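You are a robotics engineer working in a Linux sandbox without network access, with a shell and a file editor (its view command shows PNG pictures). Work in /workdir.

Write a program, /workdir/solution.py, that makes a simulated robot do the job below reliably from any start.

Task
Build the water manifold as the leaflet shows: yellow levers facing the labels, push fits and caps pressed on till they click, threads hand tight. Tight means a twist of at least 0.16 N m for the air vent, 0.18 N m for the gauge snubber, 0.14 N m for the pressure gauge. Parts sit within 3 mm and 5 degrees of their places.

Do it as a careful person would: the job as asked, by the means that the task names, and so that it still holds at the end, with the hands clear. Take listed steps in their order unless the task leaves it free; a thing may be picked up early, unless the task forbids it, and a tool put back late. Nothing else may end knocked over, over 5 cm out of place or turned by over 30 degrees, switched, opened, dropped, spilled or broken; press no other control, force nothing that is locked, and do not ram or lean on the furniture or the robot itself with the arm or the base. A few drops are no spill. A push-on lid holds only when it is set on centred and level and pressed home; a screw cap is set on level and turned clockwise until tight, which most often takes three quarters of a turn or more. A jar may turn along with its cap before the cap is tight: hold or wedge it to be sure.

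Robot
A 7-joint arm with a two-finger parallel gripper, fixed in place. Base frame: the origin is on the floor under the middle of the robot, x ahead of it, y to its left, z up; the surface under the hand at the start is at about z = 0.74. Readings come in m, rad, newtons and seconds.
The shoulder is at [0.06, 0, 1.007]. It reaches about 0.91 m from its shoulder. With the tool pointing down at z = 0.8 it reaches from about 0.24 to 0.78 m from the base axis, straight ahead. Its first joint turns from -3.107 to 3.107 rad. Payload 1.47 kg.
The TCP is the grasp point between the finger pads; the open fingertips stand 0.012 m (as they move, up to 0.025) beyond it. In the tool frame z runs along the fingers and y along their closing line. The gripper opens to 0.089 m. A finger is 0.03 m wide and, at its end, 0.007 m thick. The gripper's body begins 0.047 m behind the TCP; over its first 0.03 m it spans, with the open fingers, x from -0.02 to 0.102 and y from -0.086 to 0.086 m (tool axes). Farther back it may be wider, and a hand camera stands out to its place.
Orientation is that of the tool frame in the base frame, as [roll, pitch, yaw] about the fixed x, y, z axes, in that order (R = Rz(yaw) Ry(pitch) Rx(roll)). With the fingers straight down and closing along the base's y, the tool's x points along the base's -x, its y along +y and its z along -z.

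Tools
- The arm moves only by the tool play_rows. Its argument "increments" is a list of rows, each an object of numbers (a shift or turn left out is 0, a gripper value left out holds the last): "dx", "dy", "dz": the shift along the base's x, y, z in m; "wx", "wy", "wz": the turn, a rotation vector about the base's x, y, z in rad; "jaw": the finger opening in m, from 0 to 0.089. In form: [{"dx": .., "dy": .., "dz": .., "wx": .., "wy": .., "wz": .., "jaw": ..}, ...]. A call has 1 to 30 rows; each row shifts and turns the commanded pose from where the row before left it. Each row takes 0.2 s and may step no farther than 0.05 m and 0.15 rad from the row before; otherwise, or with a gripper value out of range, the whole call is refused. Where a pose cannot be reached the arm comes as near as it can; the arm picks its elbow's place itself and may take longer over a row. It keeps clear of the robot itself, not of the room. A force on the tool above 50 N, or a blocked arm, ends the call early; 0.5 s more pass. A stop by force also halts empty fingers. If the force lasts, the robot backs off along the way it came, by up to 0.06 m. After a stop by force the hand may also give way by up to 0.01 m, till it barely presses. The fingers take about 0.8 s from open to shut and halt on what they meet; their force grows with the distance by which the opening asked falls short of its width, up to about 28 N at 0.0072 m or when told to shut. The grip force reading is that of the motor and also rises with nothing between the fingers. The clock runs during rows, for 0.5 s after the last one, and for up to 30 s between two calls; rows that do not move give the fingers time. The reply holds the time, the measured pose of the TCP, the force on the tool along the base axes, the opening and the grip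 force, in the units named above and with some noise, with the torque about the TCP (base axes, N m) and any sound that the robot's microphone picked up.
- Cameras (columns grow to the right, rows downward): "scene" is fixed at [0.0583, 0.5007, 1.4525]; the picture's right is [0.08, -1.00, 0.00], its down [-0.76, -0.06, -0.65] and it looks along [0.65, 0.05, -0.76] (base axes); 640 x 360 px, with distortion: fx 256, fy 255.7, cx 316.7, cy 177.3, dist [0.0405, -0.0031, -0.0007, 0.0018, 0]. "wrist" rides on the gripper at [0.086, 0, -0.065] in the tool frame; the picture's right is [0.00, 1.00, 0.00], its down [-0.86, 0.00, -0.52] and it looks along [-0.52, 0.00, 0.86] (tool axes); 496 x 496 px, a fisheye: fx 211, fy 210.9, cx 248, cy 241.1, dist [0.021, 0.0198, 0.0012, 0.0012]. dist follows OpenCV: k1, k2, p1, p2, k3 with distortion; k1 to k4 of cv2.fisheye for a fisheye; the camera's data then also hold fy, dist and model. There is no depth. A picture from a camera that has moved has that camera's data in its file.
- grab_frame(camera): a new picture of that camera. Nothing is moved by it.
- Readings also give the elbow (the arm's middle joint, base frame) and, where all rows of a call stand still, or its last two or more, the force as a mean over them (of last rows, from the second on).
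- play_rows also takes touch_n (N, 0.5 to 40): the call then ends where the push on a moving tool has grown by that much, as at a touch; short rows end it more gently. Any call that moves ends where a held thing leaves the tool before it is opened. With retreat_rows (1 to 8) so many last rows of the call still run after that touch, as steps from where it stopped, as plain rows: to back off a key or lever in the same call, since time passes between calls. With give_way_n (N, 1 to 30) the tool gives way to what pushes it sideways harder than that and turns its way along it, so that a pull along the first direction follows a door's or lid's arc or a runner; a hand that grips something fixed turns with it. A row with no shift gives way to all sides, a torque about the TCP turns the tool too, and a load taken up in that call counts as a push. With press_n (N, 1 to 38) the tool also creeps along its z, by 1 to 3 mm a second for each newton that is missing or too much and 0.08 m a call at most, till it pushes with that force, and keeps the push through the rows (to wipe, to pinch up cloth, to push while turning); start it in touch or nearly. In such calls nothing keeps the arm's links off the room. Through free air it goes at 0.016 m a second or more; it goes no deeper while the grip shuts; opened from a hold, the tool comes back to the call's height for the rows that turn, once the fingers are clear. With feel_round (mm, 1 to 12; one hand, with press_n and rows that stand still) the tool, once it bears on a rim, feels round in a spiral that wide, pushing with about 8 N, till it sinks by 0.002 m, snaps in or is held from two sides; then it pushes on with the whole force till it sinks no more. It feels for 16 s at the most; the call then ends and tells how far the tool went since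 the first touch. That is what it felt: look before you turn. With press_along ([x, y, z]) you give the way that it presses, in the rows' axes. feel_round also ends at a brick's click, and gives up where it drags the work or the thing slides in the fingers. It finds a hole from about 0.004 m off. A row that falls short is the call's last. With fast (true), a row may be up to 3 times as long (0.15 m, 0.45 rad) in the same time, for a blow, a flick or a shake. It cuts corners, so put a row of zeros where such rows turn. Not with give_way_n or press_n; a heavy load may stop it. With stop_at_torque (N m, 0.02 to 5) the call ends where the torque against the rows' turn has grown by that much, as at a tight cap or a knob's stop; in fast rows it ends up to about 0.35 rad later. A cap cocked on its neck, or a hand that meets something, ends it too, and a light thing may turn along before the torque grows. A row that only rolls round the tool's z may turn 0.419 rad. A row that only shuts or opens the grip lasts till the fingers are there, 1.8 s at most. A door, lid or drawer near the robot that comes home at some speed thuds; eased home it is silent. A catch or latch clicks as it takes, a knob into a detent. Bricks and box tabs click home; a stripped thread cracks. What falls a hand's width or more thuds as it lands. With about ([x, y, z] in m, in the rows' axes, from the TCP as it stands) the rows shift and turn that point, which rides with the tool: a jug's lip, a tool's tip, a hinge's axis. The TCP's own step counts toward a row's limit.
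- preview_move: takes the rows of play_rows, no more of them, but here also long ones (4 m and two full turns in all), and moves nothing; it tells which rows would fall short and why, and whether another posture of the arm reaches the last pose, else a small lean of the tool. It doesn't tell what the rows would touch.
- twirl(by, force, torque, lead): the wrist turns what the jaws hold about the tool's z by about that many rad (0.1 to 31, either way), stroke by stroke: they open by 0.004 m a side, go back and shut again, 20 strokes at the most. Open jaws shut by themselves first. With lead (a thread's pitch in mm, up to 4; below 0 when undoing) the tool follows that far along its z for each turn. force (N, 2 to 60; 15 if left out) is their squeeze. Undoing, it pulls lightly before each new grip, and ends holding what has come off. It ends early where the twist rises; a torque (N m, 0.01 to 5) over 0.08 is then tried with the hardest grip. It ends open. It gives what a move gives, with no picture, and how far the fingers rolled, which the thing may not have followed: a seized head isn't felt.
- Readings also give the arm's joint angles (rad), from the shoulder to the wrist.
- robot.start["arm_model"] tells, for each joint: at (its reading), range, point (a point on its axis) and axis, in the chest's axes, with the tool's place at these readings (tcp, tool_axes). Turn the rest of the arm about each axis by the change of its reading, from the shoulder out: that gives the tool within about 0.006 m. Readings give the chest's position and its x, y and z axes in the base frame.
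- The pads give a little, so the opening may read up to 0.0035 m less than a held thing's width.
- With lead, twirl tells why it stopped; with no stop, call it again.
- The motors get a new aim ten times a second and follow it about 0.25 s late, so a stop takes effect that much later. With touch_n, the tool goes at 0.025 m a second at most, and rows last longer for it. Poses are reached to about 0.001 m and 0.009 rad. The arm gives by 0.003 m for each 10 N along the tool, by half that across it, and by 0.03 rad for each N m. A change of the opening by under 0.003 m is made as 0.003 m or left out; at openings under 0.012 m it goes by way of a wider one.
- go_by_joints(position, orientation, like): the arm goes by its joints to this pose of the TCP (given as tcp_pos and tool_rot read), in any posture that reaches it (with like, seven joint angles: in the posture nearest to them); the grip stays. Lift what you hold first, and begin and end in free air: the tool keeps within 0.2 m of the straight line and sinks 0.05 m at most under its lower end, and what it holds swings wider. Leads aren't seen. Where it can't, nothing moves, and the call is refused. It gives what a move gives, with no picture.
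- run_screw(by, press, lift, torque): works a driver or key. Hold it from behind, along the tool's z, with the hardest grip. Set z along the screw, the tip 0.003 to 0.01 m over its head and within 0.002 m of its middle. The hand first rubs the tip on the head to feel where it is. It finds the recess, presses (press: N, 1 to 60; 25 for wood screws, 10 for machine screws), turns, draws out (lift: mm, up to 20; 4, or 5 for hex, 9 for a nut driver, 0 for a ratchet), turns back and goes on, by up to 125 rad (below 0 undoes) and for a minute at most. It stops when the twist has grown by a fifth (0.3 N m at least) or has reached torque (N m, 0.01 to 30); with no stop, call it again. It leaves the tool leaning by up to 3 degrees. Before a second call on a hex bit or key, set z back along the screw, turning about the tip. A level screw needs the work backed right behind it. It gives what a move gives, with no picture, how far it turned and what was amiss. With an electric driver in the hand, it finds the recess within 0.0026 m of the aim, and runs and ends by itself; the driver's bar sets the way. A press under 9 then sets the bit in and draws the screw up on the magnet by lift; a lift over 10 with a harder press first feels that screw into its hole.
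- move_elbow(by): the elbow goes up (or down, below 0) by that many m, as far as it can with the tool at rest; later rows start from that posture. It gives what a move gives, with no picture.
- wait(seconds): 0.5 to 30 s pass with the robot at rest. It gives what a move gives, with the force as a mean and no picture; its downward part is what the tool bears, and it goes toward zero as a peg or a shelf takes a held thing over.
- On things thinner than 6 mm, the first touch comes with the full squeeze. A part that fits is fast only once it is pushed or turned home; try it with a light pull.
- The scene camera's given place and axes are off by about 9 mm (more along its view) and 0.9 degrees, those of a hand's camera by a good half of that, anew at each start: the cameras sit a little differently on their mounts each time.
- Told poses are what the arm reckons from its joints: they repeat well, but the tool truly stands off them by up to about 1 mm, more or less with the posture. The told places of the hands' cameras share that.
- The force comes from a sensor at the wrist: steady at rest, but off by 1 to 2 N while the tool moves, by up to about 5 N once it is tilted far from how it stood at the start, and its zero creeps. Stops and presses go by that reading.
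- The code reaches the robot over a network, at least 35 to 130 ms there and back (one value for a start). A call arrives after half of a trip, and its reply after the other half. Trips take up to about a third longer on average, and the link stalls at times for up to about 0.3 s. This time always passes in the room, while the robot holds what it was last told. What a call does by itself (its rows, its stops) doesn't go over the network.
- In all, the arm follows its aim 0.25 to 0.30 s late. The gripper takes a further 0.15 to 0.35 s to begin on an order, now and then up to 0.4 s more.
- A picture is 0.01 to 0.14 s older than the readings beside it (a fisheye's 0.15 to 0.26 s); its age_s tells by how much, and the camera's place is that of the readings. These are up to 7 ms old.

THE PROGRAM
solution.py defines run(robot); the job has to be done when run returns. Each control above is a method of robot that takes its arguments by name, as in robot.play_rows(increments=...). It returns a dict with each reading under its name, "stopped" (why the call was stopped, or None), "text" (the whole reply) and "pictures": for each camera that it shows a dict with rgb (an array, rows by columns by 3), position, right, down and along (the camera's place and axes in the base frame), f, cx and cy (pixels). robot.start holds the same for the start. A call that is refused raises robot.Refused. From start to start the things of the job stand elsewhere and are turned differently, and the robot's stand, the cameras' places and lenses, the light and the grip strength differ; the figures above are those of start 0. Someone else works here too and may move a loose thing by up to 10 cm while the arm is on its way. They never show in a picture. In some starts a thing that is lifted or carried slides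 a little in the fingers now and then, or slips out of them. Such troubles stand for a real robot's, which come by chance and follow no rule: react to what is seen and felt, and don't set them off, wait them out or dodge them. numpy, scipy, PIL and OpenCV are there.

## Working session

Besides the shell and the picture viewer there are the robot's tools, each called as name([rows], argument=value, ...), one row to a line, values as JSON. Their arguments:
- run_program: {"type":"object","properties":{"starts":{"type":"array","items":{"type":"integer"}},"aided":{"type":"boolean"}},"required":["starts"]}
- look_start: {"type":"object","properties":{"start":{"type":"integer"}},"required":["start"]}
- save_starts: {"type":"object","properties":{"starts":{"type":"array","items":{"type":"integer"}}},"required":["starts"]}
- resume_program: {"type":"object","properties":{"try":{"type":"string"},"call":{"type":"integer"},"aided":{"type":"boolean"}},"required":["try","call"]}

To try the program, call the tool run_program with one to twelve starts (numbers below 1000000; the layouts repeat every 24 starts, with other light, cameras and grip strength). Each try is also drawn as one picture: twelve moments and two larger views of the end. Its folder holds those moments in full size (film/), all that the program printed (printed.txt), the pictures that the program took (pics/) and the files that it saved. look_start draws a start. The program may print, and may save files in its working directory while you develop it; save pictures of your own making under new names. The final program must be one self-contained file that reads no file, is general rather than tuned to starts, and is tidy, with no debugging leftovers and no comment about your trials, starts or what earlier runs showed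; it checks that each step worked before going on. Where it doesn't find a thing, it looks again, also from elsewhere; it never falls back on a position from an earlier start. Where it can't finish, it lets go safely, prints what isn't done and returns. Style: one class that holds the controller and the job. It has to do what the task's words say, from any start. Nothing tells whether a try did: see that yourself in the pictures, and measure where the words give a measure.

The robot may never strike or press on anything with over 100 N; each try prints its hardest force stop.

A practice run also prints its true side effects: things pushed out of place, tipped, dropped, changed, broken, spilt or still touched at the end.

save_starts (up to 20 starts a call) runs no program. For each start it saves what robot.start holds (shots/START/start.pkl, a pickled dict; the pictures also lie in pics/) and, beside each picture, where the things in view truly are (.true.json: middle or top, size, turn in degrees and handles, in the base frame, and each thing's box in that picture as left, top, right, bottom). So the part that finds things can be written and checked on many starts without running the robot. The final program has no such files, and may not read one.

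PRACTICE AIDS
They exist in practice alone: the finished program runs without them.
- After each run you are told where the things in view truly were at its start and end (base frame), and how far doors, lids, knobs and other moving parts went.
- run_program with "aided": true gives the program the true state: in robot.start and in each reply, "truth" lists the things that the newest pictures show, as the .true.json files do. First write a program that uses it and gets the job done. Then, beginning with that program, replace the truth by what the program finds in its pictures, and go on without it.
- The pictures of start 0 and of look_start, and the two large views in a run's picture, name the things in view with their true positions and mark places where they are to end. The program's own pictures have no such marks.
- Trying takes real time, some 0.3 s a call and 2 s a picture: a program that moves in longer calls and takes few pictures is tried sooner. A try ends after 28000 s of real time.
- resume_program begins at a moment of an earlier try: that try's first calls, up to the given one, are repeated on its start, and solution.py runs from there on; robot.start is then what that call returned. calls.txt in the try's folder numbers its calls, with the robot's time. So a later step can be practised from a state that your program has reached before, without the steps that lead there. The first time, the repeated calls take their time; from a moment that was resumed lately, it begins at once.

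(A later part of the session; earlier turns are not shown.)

View /workdir/v/a.png

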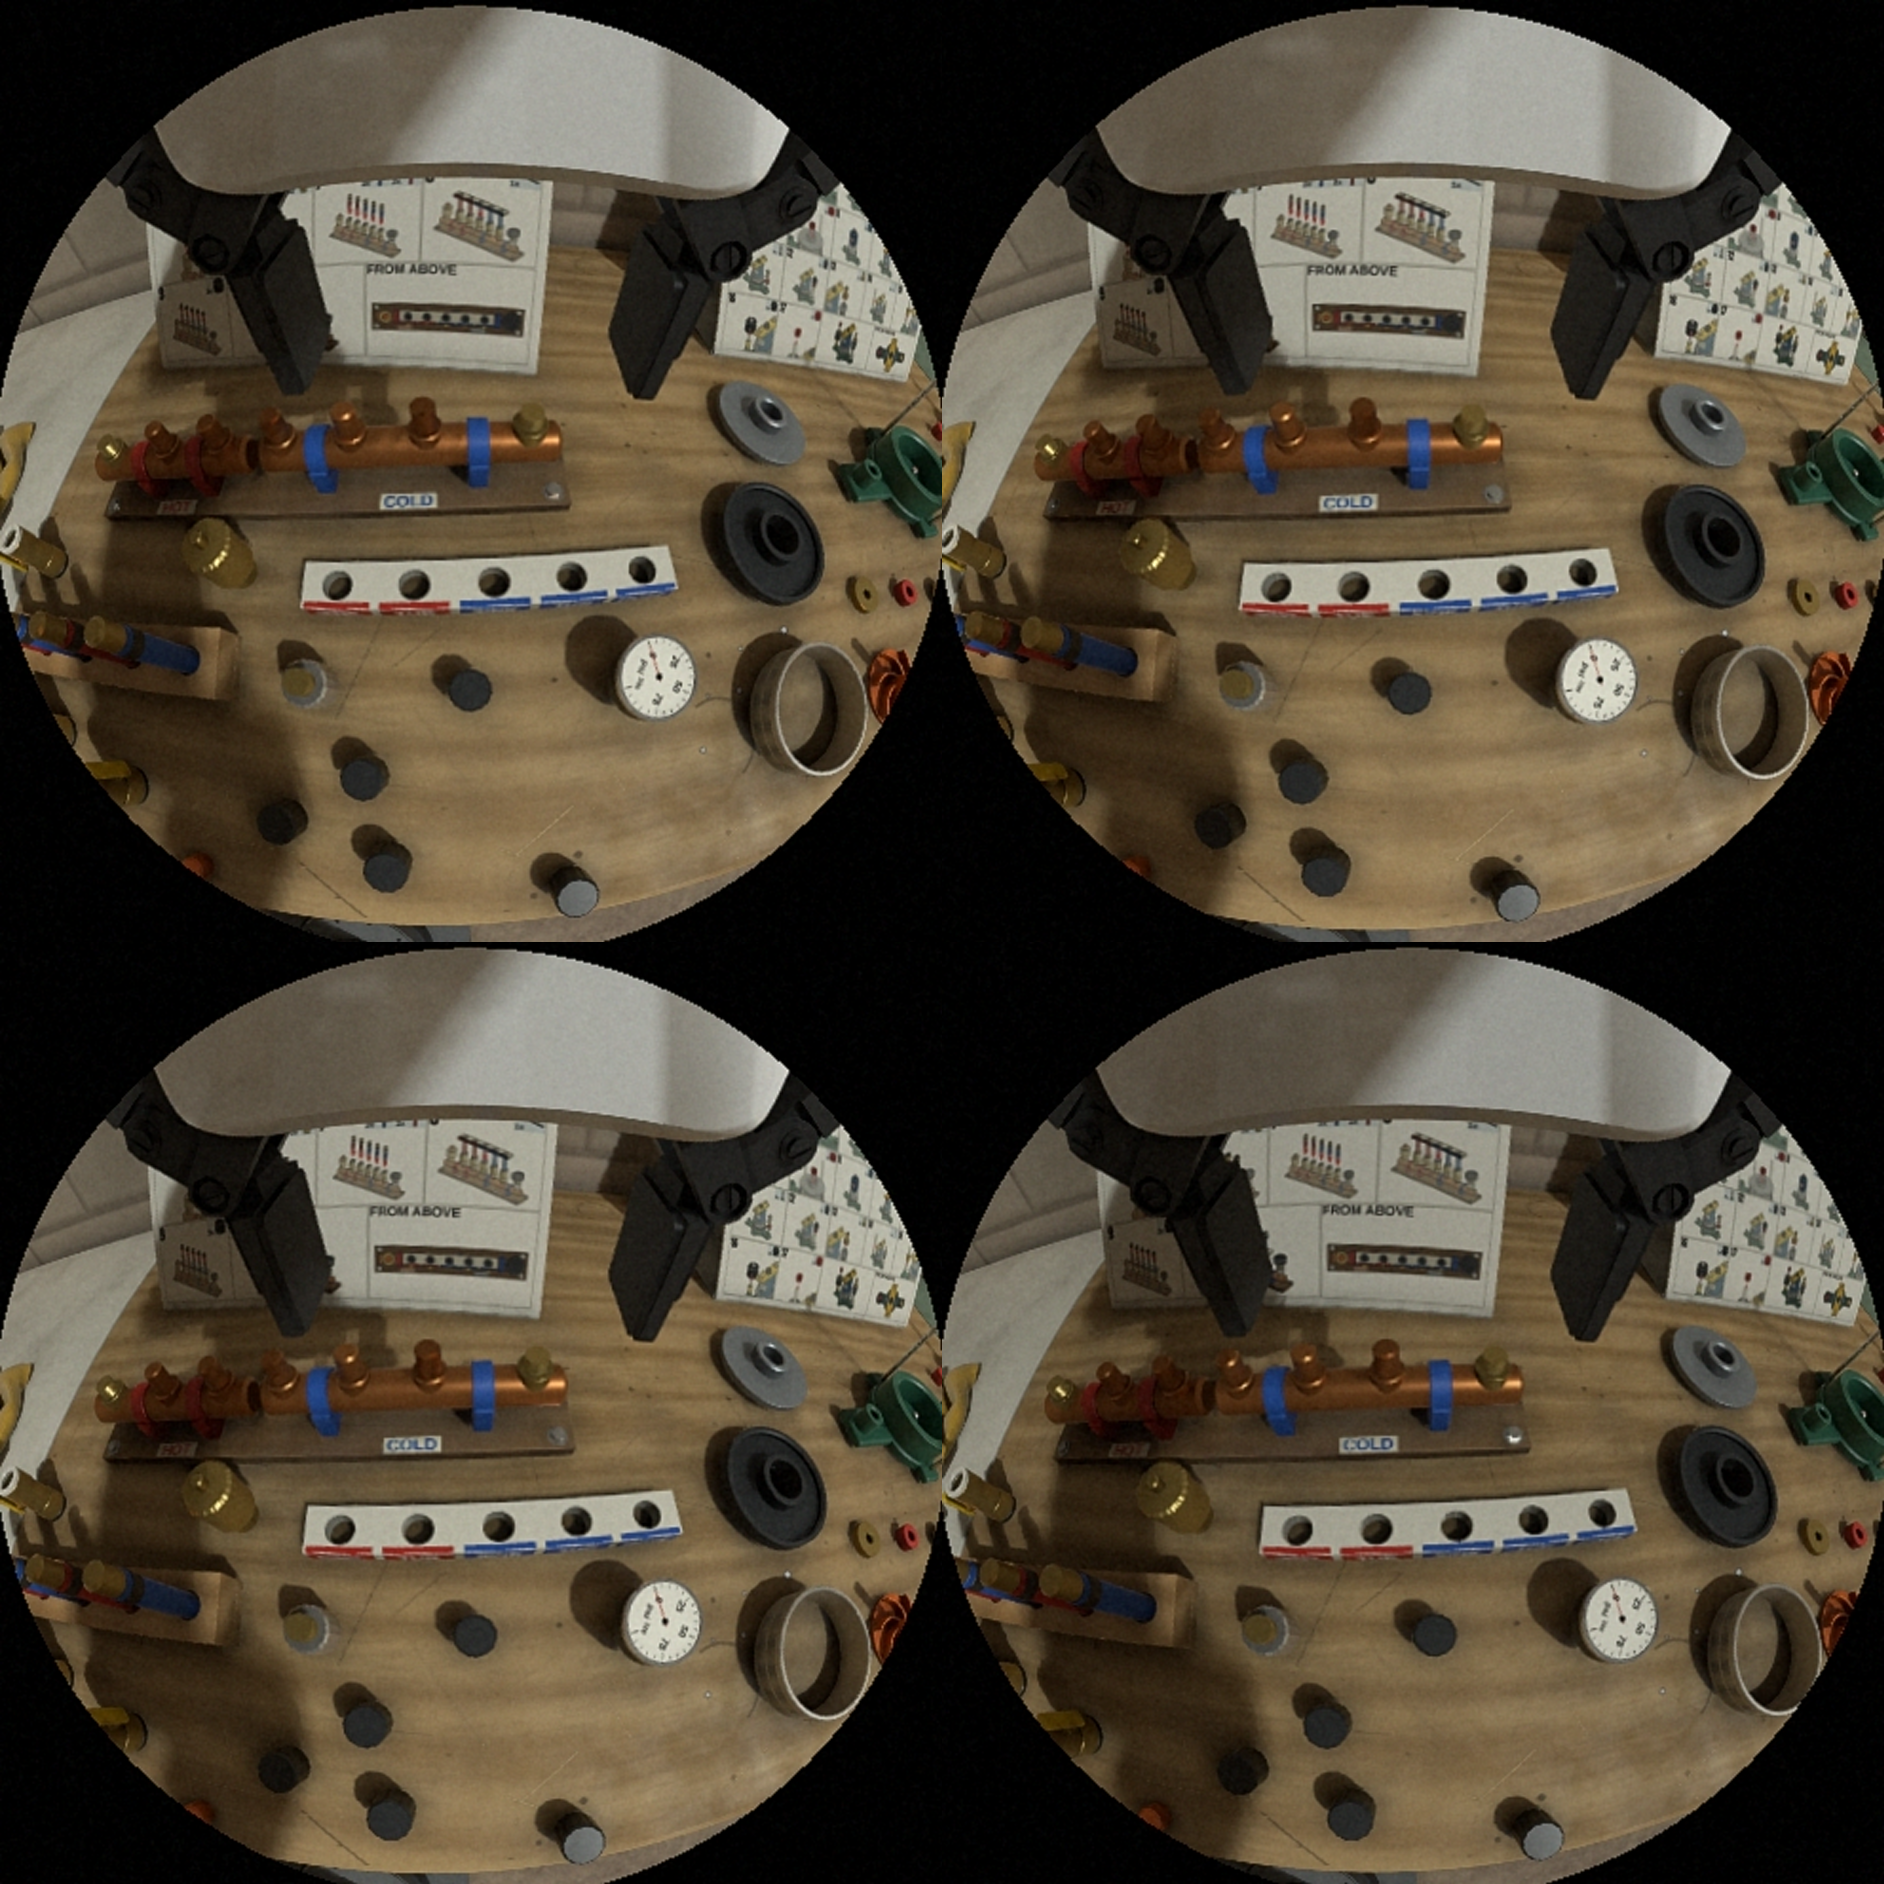

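View /workdir/v/b.png

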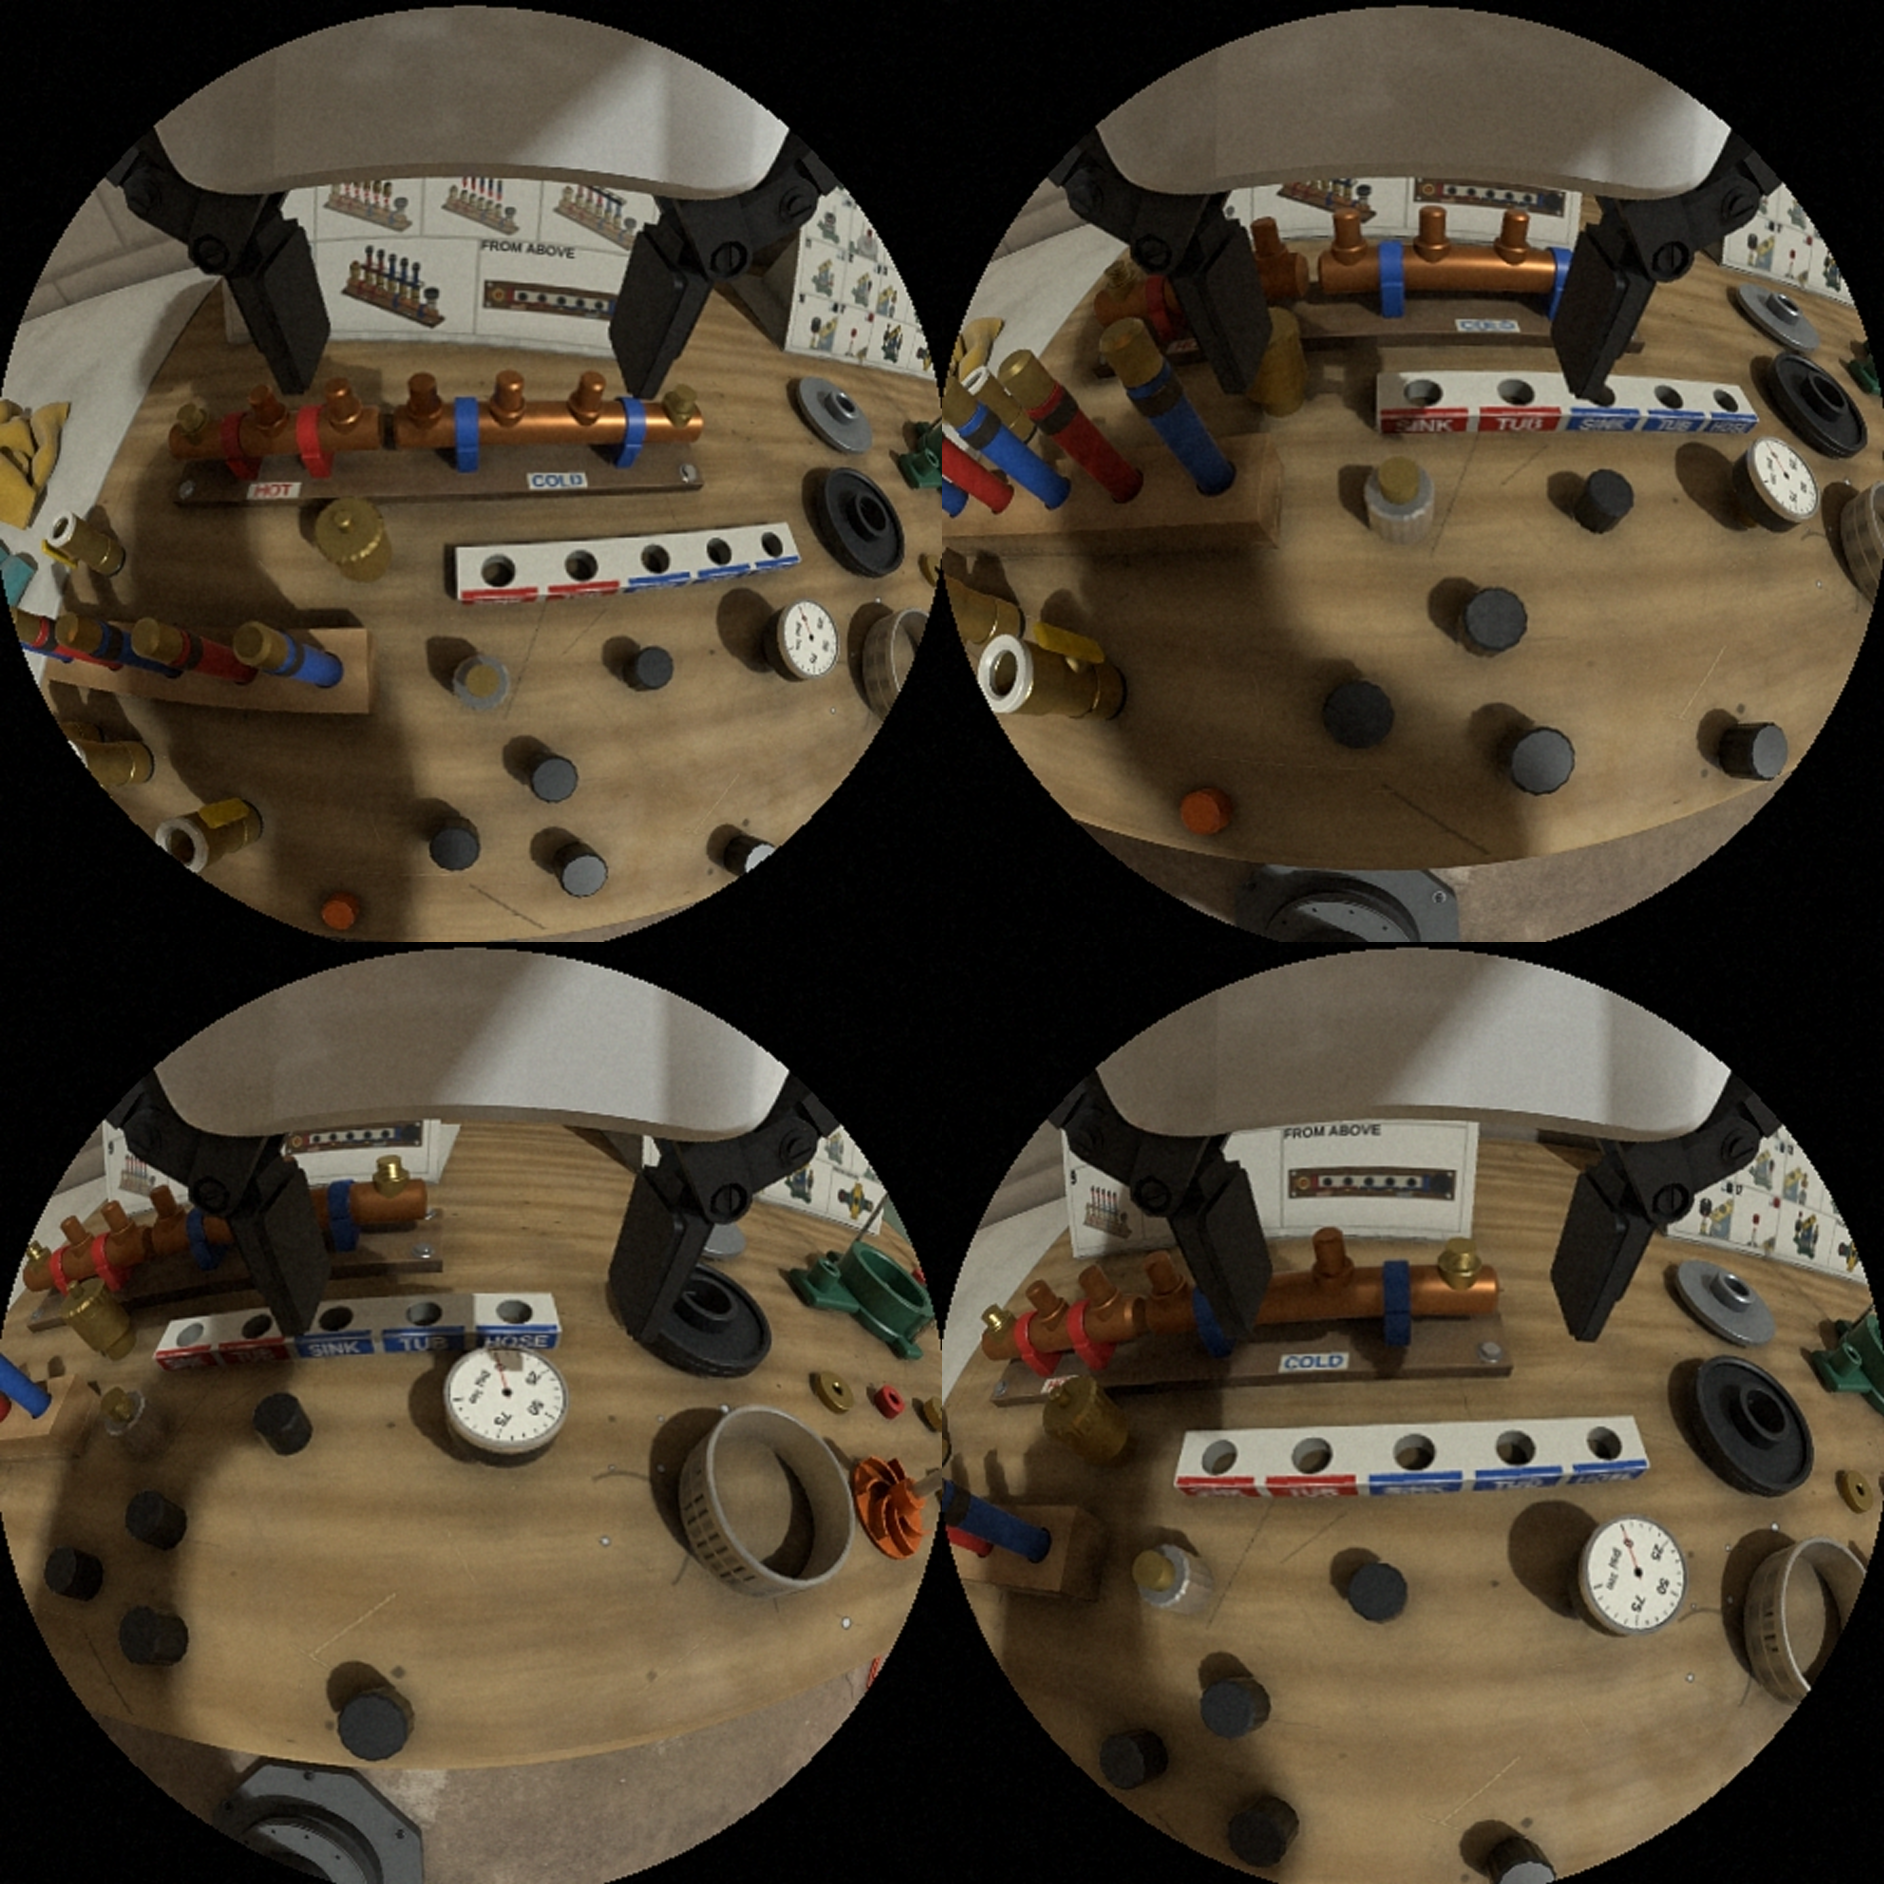

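View /workdir/v/c.png

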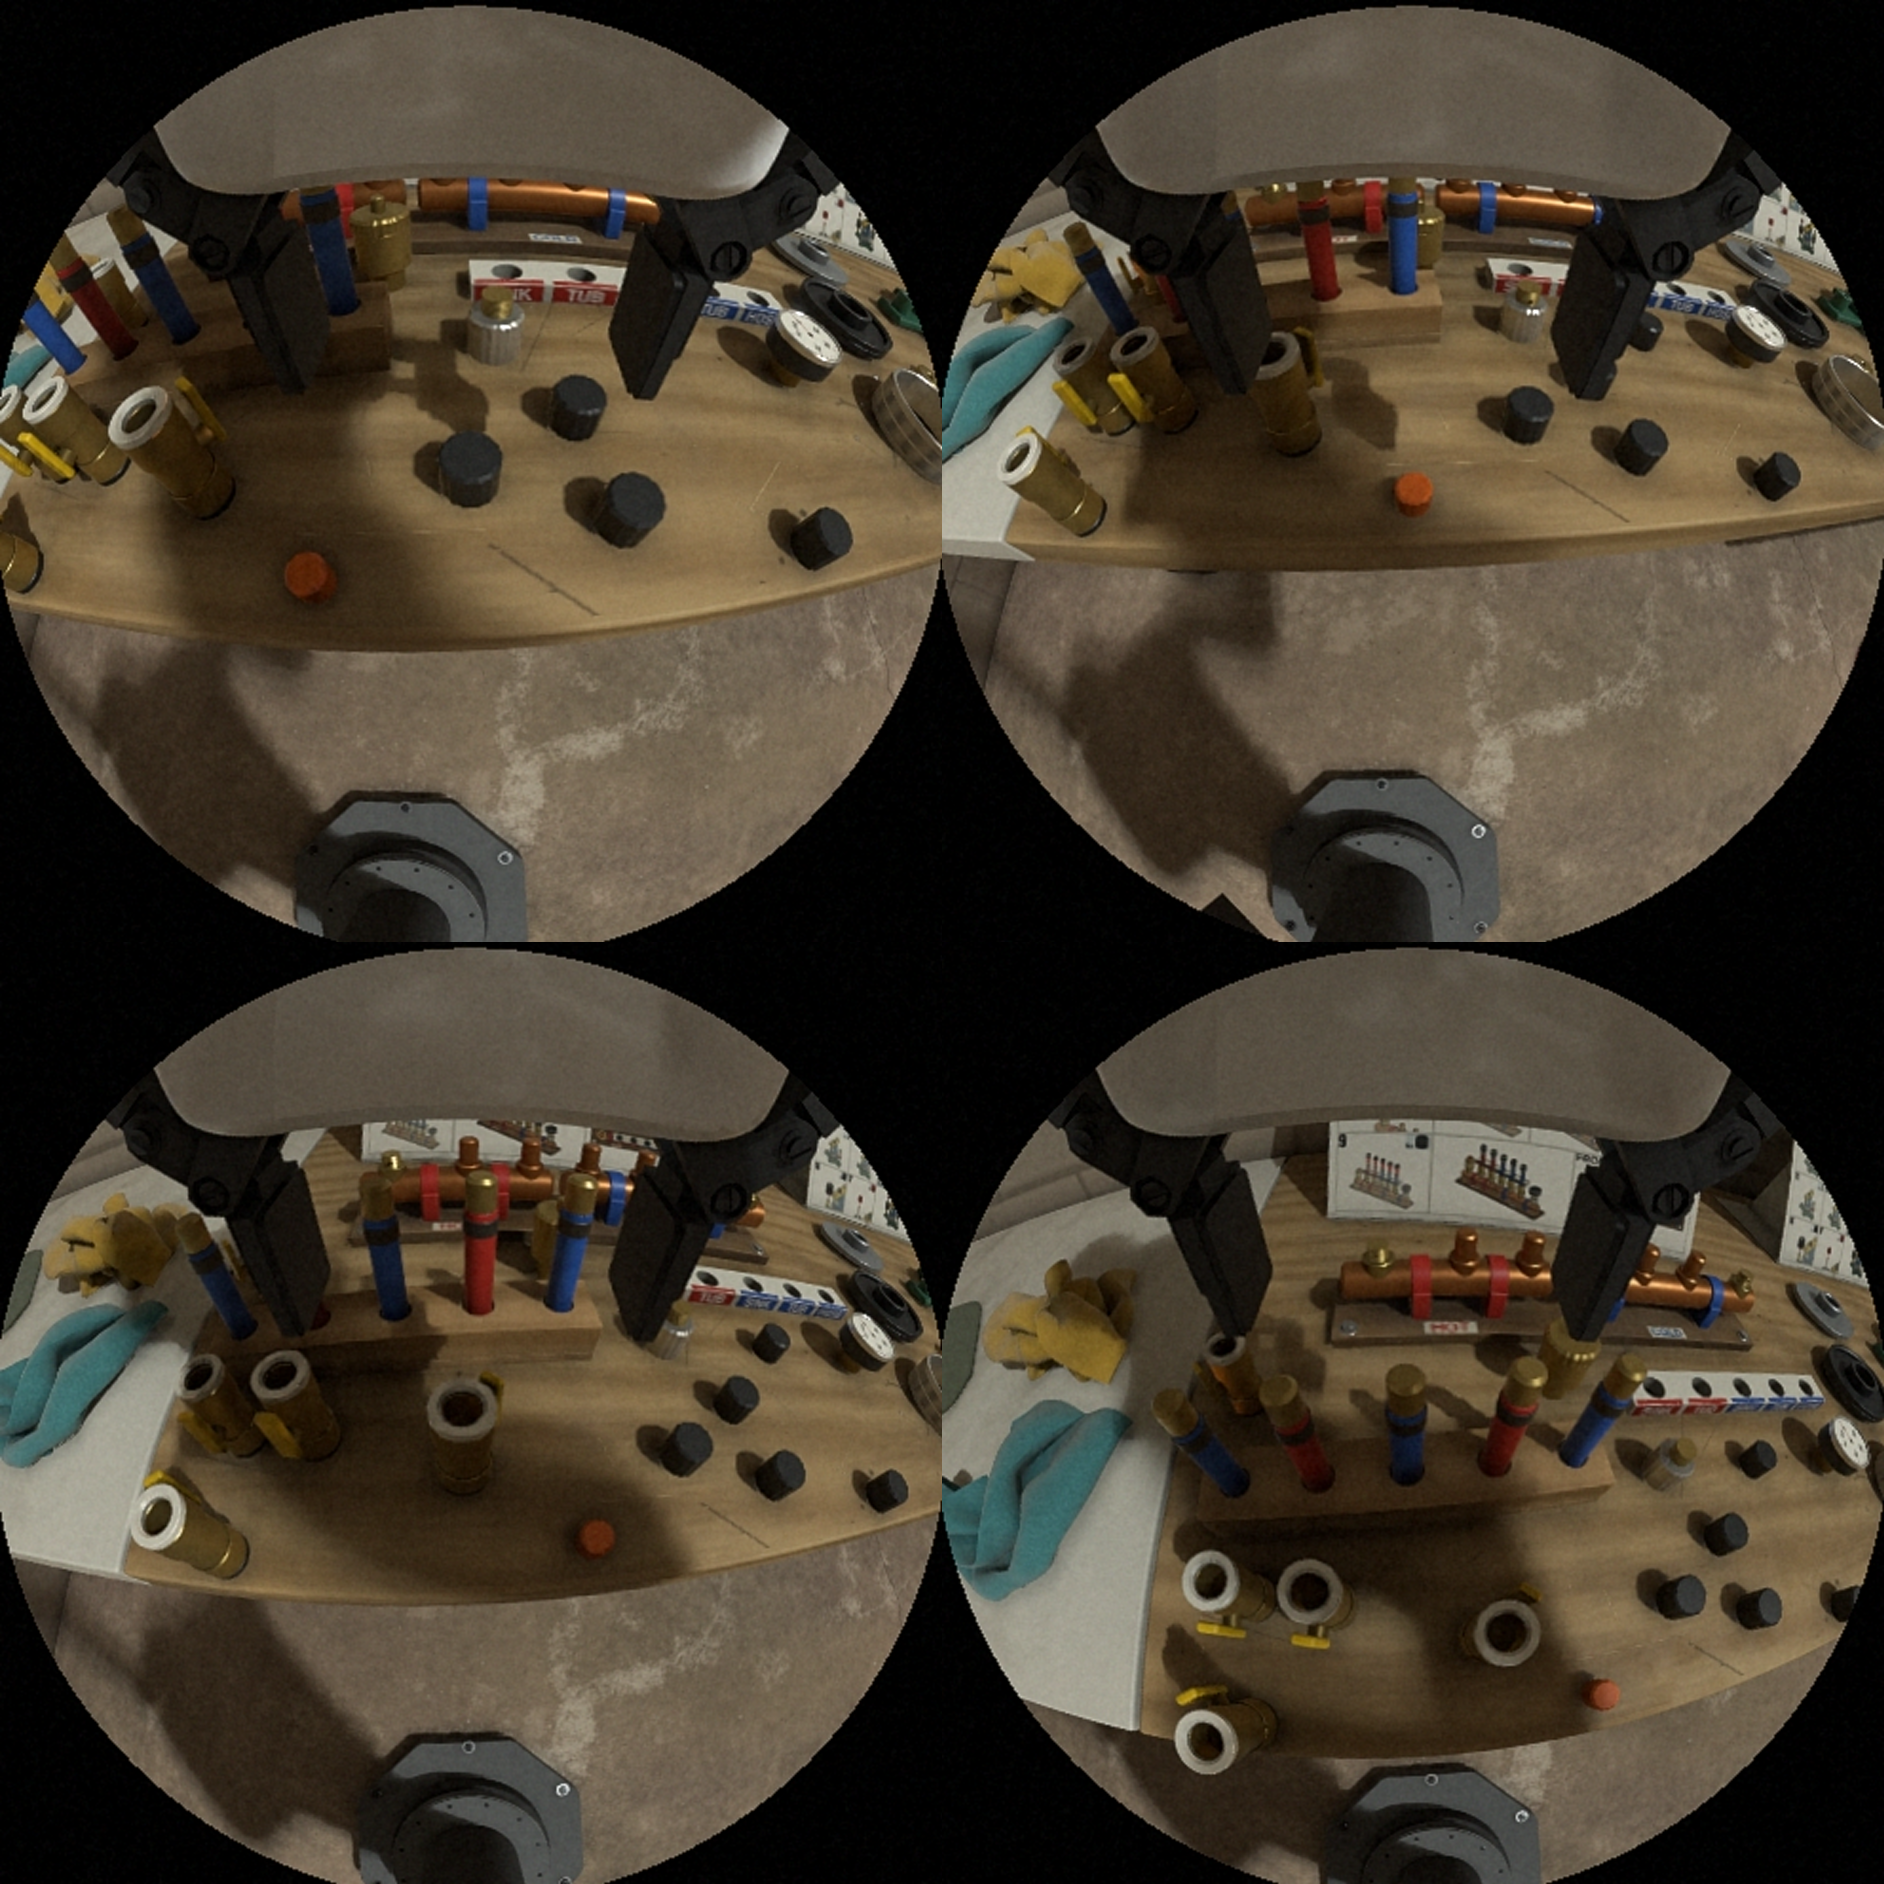

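```bash
cd /workdir; cat > base.py <<'E'
import numpy as np, pickle
from scipy.spatial.transform import Rotation as Rot
def pose(r): return np.array(r['tcp_pos']), Rot.from_euler('xyz', r['tool_rot']).as_matrix()
def down(yaw): return Rot.from_euler('z',yaw).as_matrix()@np.diag([-1.,1,-1])
class Arm:
    def __init__(s,st):
        m=st['arm_model']; A=np.array(st['chest axes']).T; o=np.array(st['chest position'])
        s.at=np.array(m['at']); s.rng=np.array(m['range']); s.pt=np.array(m['point'])+o; s.ax=np.array(m['axis']); s.ax/=np.linalg.norm(s.ax,axis=1)[:,None]
        s.tcp=np.array(m['tcp'])+o; s.R=np.array(m['tool_axes']).T
    def fk(s,q):
        R=np.eye(3);t=np.zeros(3);P=[];A=[]
        Rs=Rot.from_rotvec(s.ax*(np.array(q)-s.at)[:,None]).as_matrix()
        for i in range(7):
            P.append(R@s.pt[i]+t);A.append(R@s.ax[i])
            t=t+R@(s.pt[i]-Rs[i]@s.pt[i]);R=R@Rs[i]
        return R@s.tcp+t,R@s.R,np.array(P),np.array(A)
    def ik(s,p,R):
        az=np.arctan2(p[1],p[0]-0.06); yaw=np.arctan2(R[1,1],R[0,1])-np.pi/2
        q=np.array([az,0.3,0,1.5,0,1.2,(az-yaw)%(2*np.pi)-np.pi])
        for it in range(60):
            t,Rq,P,A=s.fk(q)
            e=np.r_[p-t,0.3*Rot.from_matrix(R@Rq.T).as_rotvec()]
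            if np.linalg.norm(e)<1e-4: break
            J=np.r_[np.cross(A,t-P).T,0.3*A.T]; J[:,2]=0
            q=np.clip(q+J.T@np.linalg.solve(J@J.T+1e-3*np.eye(6),e),s.rng[:,0]+.03,s.rng[:,1]-.03)
        return q,np.linalg.norm(e)
class Base:
    def __init__(s,robot):
        s.robot=robot; s.r=robot.start; s.arm=Arm(robot.start); s.log=[]
    def rows(s,rows,**k):
        s.r=s.robot.play_rows(increments=rows,**k); return s.r
    def go(s,p,R,jaw=None,step=0.04,**k):
        p0,R0=pose(s.r)
        d=np.array(p)-p0; w=Rot.from_matrix(R@R0.T).as_rotvec()
        n=int(max(np.linalg.norm(d)/step,np.linalg.norm(w)/0.14))+1
        row=dict(zip(('dx','dy','dz','wx','wy','wz'),map(float,np.r_[d,w]/n)))
        if jaw is not None: row['jaw']=jaw
        while n>0:
            s.rows([row]*min(n,30),**k); n-=30
            if s.r['stopped']: break
        s.show(p,R)
    def show(s,p,R):
        p1,R1=pose(s.r)
        print(np.round(p,4),'err mm',np.round((p1-p)*1e3,1),'mrad',np.round(Rot.from_matrix(R1@R.T).as_rotvec()*1e3),s.r['stopped'],s.r['joint angles'])
    def jgo(s,p,R):
        q,e=s.arm.ik(np.array(p),R)
        s.r=s.robot.go_by_joints(position=list(map(float,p)),orientation=list(map(float,Rot.from_matrix(R).as_euler('xyz'))),like=list(map(float,q)))
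        print('ik',np.round(q,2),e); s.show(p,R)
    def pic(s):
        r=s.robot.grab_frame(camera='wrist'); s.log.append(r); return r
    def save(s): pickle.dump(s.log,open('log.pkl','wb'))
E
cat base.py > solution.py; cat >> solution.py <<'E'
def run(robot):
    b=Base(robot)
    a=np.radians(42)
    R=down(a+np.pi)
    b.jgo([0.5,0.35,1.0],R); print(b.r['text'])
    for i in range(3):
        b.rows([{}]); b.show([0.5,0.35,1.0],R)
    for i in range(4):
        b.go([0.5,0.35,1.0],R)
    for i in range(6):
        b.rows([{'dx':0.0003}]); b.show([0.5,0.35,1.0],R)
    for i in range(6):
        b.rows([{'dx':-0.0003}]); b.show([0.5,0.35,1.0],R)
    for p in [(0.55,0.40,0.92),(0.65,0.30,0.89),(0.58,0.42,0.89),(0.49,0.52,0.90)]:
        b.go(p,R); b.pic()
        b.rows([{}]); b.show(p,R)
    for da in (-0.8,-1.6,-2.4):
        R=down(a+np.pi+da)
        b.go((0.56,0.40,0.92),R); b.pic()
    b.go((0.56,0.40,0.92),down(a+np.pi))
    for da in (0.8,1.6,2.4):
        R=down(a+np.pi+da)
        b.go((0.56,0.40,0.92),R); b.pic()
    b.go((0.56,0.40,0.92),down(a+np.pi))
    t=np.array([-np.sin(a),np.cos(a),0]);n=np.array([np.cos(a),np.sin(a),0])
    for w in (t*0.5,-t*0.5,n*0.5,-n*0.5):
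        b.go((0.55,0.38,0.93),Rot.from_rotvec(w).as_matrix()@down(a+np.pi)); b.pic()
    b.save()
E
```

```text
(no output)
```

run_program(starts=[0], aided=true)

```text
start 0: the program ran to its end; ended at 58 s after 54 calls; force stops 0; side effects: none; picture: runs/005_start0/film.png
truly, at the start (base frame, m): label bar middle [0.657, 0.283, 0.747], turned -45.0 degrees; push-fit valve middle [0.297, 0.456, 0.77], turned -46.0 degrees; red riser middle [0.374, 0.474, 0.799], turned -42.0 degrees; test cap middle [0.459, 0.269, 0.75], turned 43.0 degrees; push-fit valve middle [0.327, 0.422, 0.77], turned -53.0 degrees; red riser middle [0.445, 0.41, 0.799], turned -42.0 degrees; test cap middle [0.488, 0.21, 0.75], turned 125.0 degrees; push-fit valve middle [0.377, 0.354, 0.77], turned 97.0 degrees; blue riser middle [0.338, 0.507, 0.799], turned -42.0 degrees; test cap middle [0.545, 0.122, 0.75], turned -48.0 degrees; push-fit valve middle [0.254, 0.413, 0.77], turned 166.0 degrees; blue riser middle [0.48, 0.378, 0.799], turned -42.0 degrees; test cap middle [0.518, 0.256, 0.75], turned 143.0 degrees; push-fit valve middle [0.379, 0.569, 0.77], turned -97.0 degrees; blue riser middle [0.409, 0.442, 0.799], turned -42.0 degrees; test cap middle [0.598, 0.249, 0.75], turned -119.0 degrees
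truly, at the end (base frame, m): label bar middle [0.657, 0.283, 0.747], turned -45.0 degrees; push-fit valve middle [0.297, 0.456, 0.77], turned -46.0 degrees; red riser middle [0.374, 0.474, 0.799], turned -42.0 degrees; test cap middle [0.459, 0.269, 0.75], turned 43.0 degrees; push-fit valve middle [0.327, 0.422, 0.77], turned -53.0 degrees; red riser middle [0.445, 0.41, 0.799], turned -42.0 degrees; test cap middle [0.488, 0.21, 0.75], turned 125.0 degrees; push-fit valve middle [0.377, 0.354, 0.77], turned 97.0 degrees; blue riser middle [0.338, 0.507, 0.799], turned -42.0 degrees; test cap middle [0.545, 0.122, 0.75], turned -48.0 degrees; push-fit valve middle [0.254, 0.413, 0.77], turned 166.0 degrees; blue riser middle [0.48, 0.378, 0.799], turned -42.0 degrees; test cap middle [0.518, 0.256, 0.75], turned 143.0 degrees; push-fit valve middle [0.379, 0.569, 0.77], turned -97.0 degrees; blue riser middle [0.409, 0.442, 0.799], turned -42.0 degrees; test cap middle [0.598, 0.249, 0.75], turned -119.0 degrees
] mrad [-0.  1.  2.] None [0.681, 0.3, -0.009, 1.562, 0.002, 1.279, -0.063]
[0.5  0.35 1.  ] err mm [-0.2  1.   0.1] mrad [-0.  1.  2.] None [0.681, 0.3, -0.009, 1.562, 0.002, 1.279, -0.063]
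[0.55 0.4  0.92] err mm [-0.4 -0.8  0.6] mrad [ 4. -2. -0.] None [0.681, 0.595, 0.003, 1.351, 0.0, 1.194, -0.051]
[0.55 0.4  0.92] err mm [-0.4 -0.8  0.6] mrad [ 4. -2. -0.] None [0.681, 0.595, 0.003, 1.351, 0.0, 1.194, -0.051]
[0.65 0.3  0.89] err mm [-0.5  1.  -0.1] mrad [4. 4. 2.] None [0.485, 0.752, -0.023, 1.18, 0.023, 1.211, -0.274]
[0.65 0.3  0.89] err mm [-0.3  0.1 -0.7] mrad [ 1.  1. -0.] None [0.485, 0.75, -0.024, 1.185, 0.021, 1.208, -0.272]
[0.58 0.42 0.89] err mm [ 0.8 -0.6  0. ] mrad [-2.  1. -2.] None [0.674, 0.785, 0.007, 1.122, -0.007, 1.236, -0.051]
[0.58 0.42 0.89] err mm [0.5 0.4 0.2] mrad [ 1.  1. -0.] None [0.674, 0.785, 0.009, 1.122, -0.005, 1.234, -0.052]
[0.49 0.52 0.9 ] err mm [ 0.6 -0.9  0.1] mrad [-5.  1. -0.] None [0.859, 0.813, 0.037, 1.045, -0.031, 1.288, 0.161]
[0.49 0.52 0.9 ] err mm [ 0.1 -0.7  0.2] mrad [-4.  2.  2.] None [0.859, 0.813, 0.037, 1.047, -0.03, 1.286, 0.159]
[0.56 0.4  0.92] err mm [-0.1  1.   0.4] mrad [ 1. -2.  2.] None [0.759, 0.637, -0.122, 1.288, 0.079, 1.218, 0.7]
[0.56 0.4  0.92] err mm [ 0.6 -0.9 -0.2] mrad [-0.  0. -6.] None [0.845, 0.649, -0.253, 1.285, 0.162, 1.229, 1.459]
[0.56 0.4  0.92] err mm [-0.2  0.3 -0.5] mrad [ 4.  1. -0.] None [0.93, 0.665, -0.38, 1.285, 0.248, 1.236, 2.21]
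[0.56 0.4  0.92] err mm [-0.1  0.3 -0.5] mrad [-1. -4.  4.] None [0.665, 0.634, 0.017, 1.293, -0.014, 1.213, -0.052]
[0.56 0.4  0.92] err mm [ 0.1 -0.1 -0.1] mrad [-0. -2. -1.] None [0.565, 0.639, 0.162, 1.288, -0.103, 1.222, -0.803]
[0.56 0.4  0.92] err mm [0.  1.2 0.7] mrad [-2.  5.  2.] None [0.469, 0.663, 0.307, 1.269, -0.195, 1.244, -1.555]
[0.56 0.4  0.92] err mm [ 0.5 -1.4 -0.8] mrad [4. 2. 2.] None [0.37, 0.677, 0.452, 1.285, -0.29, 1.243, -2.307]
[0.56 0.4  0.92] err mm [ 0.2  0.9 -0.3] mrad [ 3.  2. -5.] None [0.665, 0.639, 0.014, 1.281, -0.005, 1.222, -0.051]
[0.55 0.38 0.93] err mm [ 3.9  8.9 -4.4] mrad [ 143. -163.    3.] None [0.672, 1.114, 0.017, 0.407, -0.035, 1.902, -0.061]
[0.55 0.38 0.93] err mm [ 0.8 -0.5 -0.8] mrad [ 5.  8. -2.] None [0.581, 0.264, 0.075, 2.023, 0.079, 0.36, -0.147]
[0.55 0.38 0.93] err mm [-0.7  0.9 -0.2] mrad [-1. -8. -0.] None [0.351, 0.642, 0.202, 1.311, 0.375, 1.321, -0.33]
[0.55 0.38 0.93] err mm [-0.1  0.1  0.9] mrad [ 5.  4. -4.] None [0.887, 0.576, -0.079, 1.408, -0.476, 1.243, 0.264]
```

```bash
cd /workdir; head -34 runs/005_start0/printed.txt | cut -c1-170; python3 - <<'E'
import pickle,cv2,numpy as np
L=pickle.load(open('runs/005_start0/log.pkl','rb'))
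T={}
for r in L:
    for t in r['truth']: T[(t['name'],tuple(t['centre']))]=t
for k in sorted(T):
    if k[0] not in ('test cap','push-fit valve','red riser','blue riser'): print(T[k])
ims=[r['pictures']['wrist']['rgb'][:,:,::-1] for r in L]
cv2.imwrite('v/a.png',np.vstack([np.hstack(ims[0:3]),np.hstack(ims[3:6])]))
E
```

```text
ik [ 0.67  0.3   0.    1.57 -0.    1.28 -0.06] 2.6604120017311944e-05
[0.5  0.35 1.  ] err mm [-0.2 -0.3 -0.5] mrad [-1.  2. -0.] None [0.681, 0.298, -0.009, 1.567, 0.002, 1.279, -0.063]
t: 3.6
tcp_pos: [0.4998, 0.3497, 0.9995]
tool_rot: [3.142, 0.002, 0.733]
ft_force: [0.1, 0.0, 0.1]
wrist_torque: [0.0, 0.02, 0.01]
finger_gap: 0.0888
gripper_force: 0.0
joint angles: [0.681, 0.298, -0.009, 1.567, 0.002, 1.279, -0.063]
elbow: [0.1658, 0.085, 1.2719]
chest position: [0.0001, 0.0, 1.007]
chest axes: [[1.0, 0.0, 0.0], [0.0, 1.0, 0.0], [0.0, 0.0, 1.0]]
[0.5  0.35 1.  ] err mm [ 0.1 -0.1 -0.2] mrad [-1.  2.  1.] None [0.679, 0.298, -0.009, 1.566, 0.002, 1.279, -0.065]
[0.5  0.35 1.  ] err mm [ 0.1 -0.1 -0.1] mrad [-1.  2.  1.] None [0.679, 0.298, -0.009, 1.566, 0.002, 1.279, -0.065]
[0.5  0.35 1.  ] err mm [ 0.1 -0.1 -0.1] mrad [-1.  2.  1.] None [0.679, 0.298, -0.009, 1.566, 0.002, 1.279, -0.065]
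[0.5  0.35 1.  ] err mm [ 0.1 -0.1 -0.1] mrad [-1.  2.  1.] None [0.679, 0.298, -0.009, 1.566, 0.002, 1.279, -0.065]
[0.5  0.35 1.  ] err mm [ 0.1 -0.1 -0.1] mrad [-1.  2.  1.] None [0.679, 0.298, -0.009, 1.566, 0.002, 1.279, -0.065]
[0.5  0.35 1.  ] err mm [ 0.  -0.1  0.3] mrad [-0. -7. -7.] None [0.682, 0.291, -0.01, 1.576, -0.002, 1.269, -0.052]
[0.5  0.35 1.  ] err mm [-0.1  1.  -0.2] mrad [-0.  1.  2.] None [0.681, 0.3, -0.009, 1.564, 0.002, 1.279, -0.063]
[0.5  0.35 1.  ] err mm [-0.1  1.   0. ] mrad [-0.  1.  2.] None [0.681, 0.3, -0.009, 1.562, 0.002, 1.279, -0.063]
[0.5  0.35 1.  ] err mm [-0.1  1.   0. ] mrad [-0.  1.  2.] None [0.681, 0.3, -0.009, 1.562, 0.002, 1.279, -0.063]
[0.5  0.35 1.  ] err mm [-0.1  1.   0. ] mrad [-0.  1.  2.] None [0.681, 0.3, -0.009, 1.562, 0.002, 1.279, -0.063]
[0.5  0.35 1.  ] err mm [ 1.1  1.  -0.1] mrad [-0.  1.  2.] None [0.679, 0.304, -0.009, 1.559, 0.002, 1.281, -0.063]
[0.5  0.35 1.  ] err mm [1.  1.1 0.1] mrad [-0.  1.  2.] None [0.679, 0.304, -0.009, 1.559, 0.002, 1.281, -0.063]
[0.5  0.35 1.  ] err mm [1.  1.  0.1] mrad [-0.  1.  2.] None [0.679, 0.304, -0.009, 1.559, 0.002, 1.281, -0.063]
[0.5  0.35 1.  ] err mm [1.  1.1 0.1] mrad [-0.  1.  2.] None [0.679, 0.304, -0.009, 1.559, 0.002, 1.281, -0.063]
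[0.5  0.35 1.  ] err mm [1. 1. 0.] mrad [-0.  1.  2.] None [0.679, 0.304, -0.009, 1.559, 0.002, 1.281, -0.063]
[0.5  0.35 1.  ] err mm [1.  1.1 0.1] mrad [-0.  1.  2.] None [0.679, 0.304, -0.009, 1.559, 0.002, 1.281, -0.063]
[0.5  0.35 1.  ] err mm [-0.3  1.1  0.2] mrad [-0.  1.  2.] None [0.681, 0.3, -0.009, 1.564, 0.002, 1.279, -0.063]
[0.5  0.35 1.  ] err mm [-0.2  1.   0. ] mrad [-0.  1.  2.] None [0.681, 0.3, -0.009, 1.562, 0.002, 1.279, -0.063]
[0.5  0.35 1.  ] err mm [-0.2  1.   0.1] mrad [-0.  1.  2.] None [0.681, 0.3, -0.009, 1.562, 0.002, 1.279, -0.063]
[0.55 0.4  0.92] err mm [-0.4 -0.8  0.6] mrad [ 4. -2. -0.] None [0.681, 0.595, 0.003, 1.351, 0.0, 1.194, -0.051]
[0.55 0.4  0.92] err mm [-0.4 -0.8  0.6] mrad [ 4. -2. -0.] None [0.681, 0.595, 0.003, 1.351, 0.0, 1.194, -0.051]
{'name': 'label bar', 'centre': [0.657, 0.283, 0.747], 'size': [0.248, 0.032, 0.014], 'yaw': -45.0, 'tilt': 0, 'foot_top_z': [0.74, 0.754]}
```

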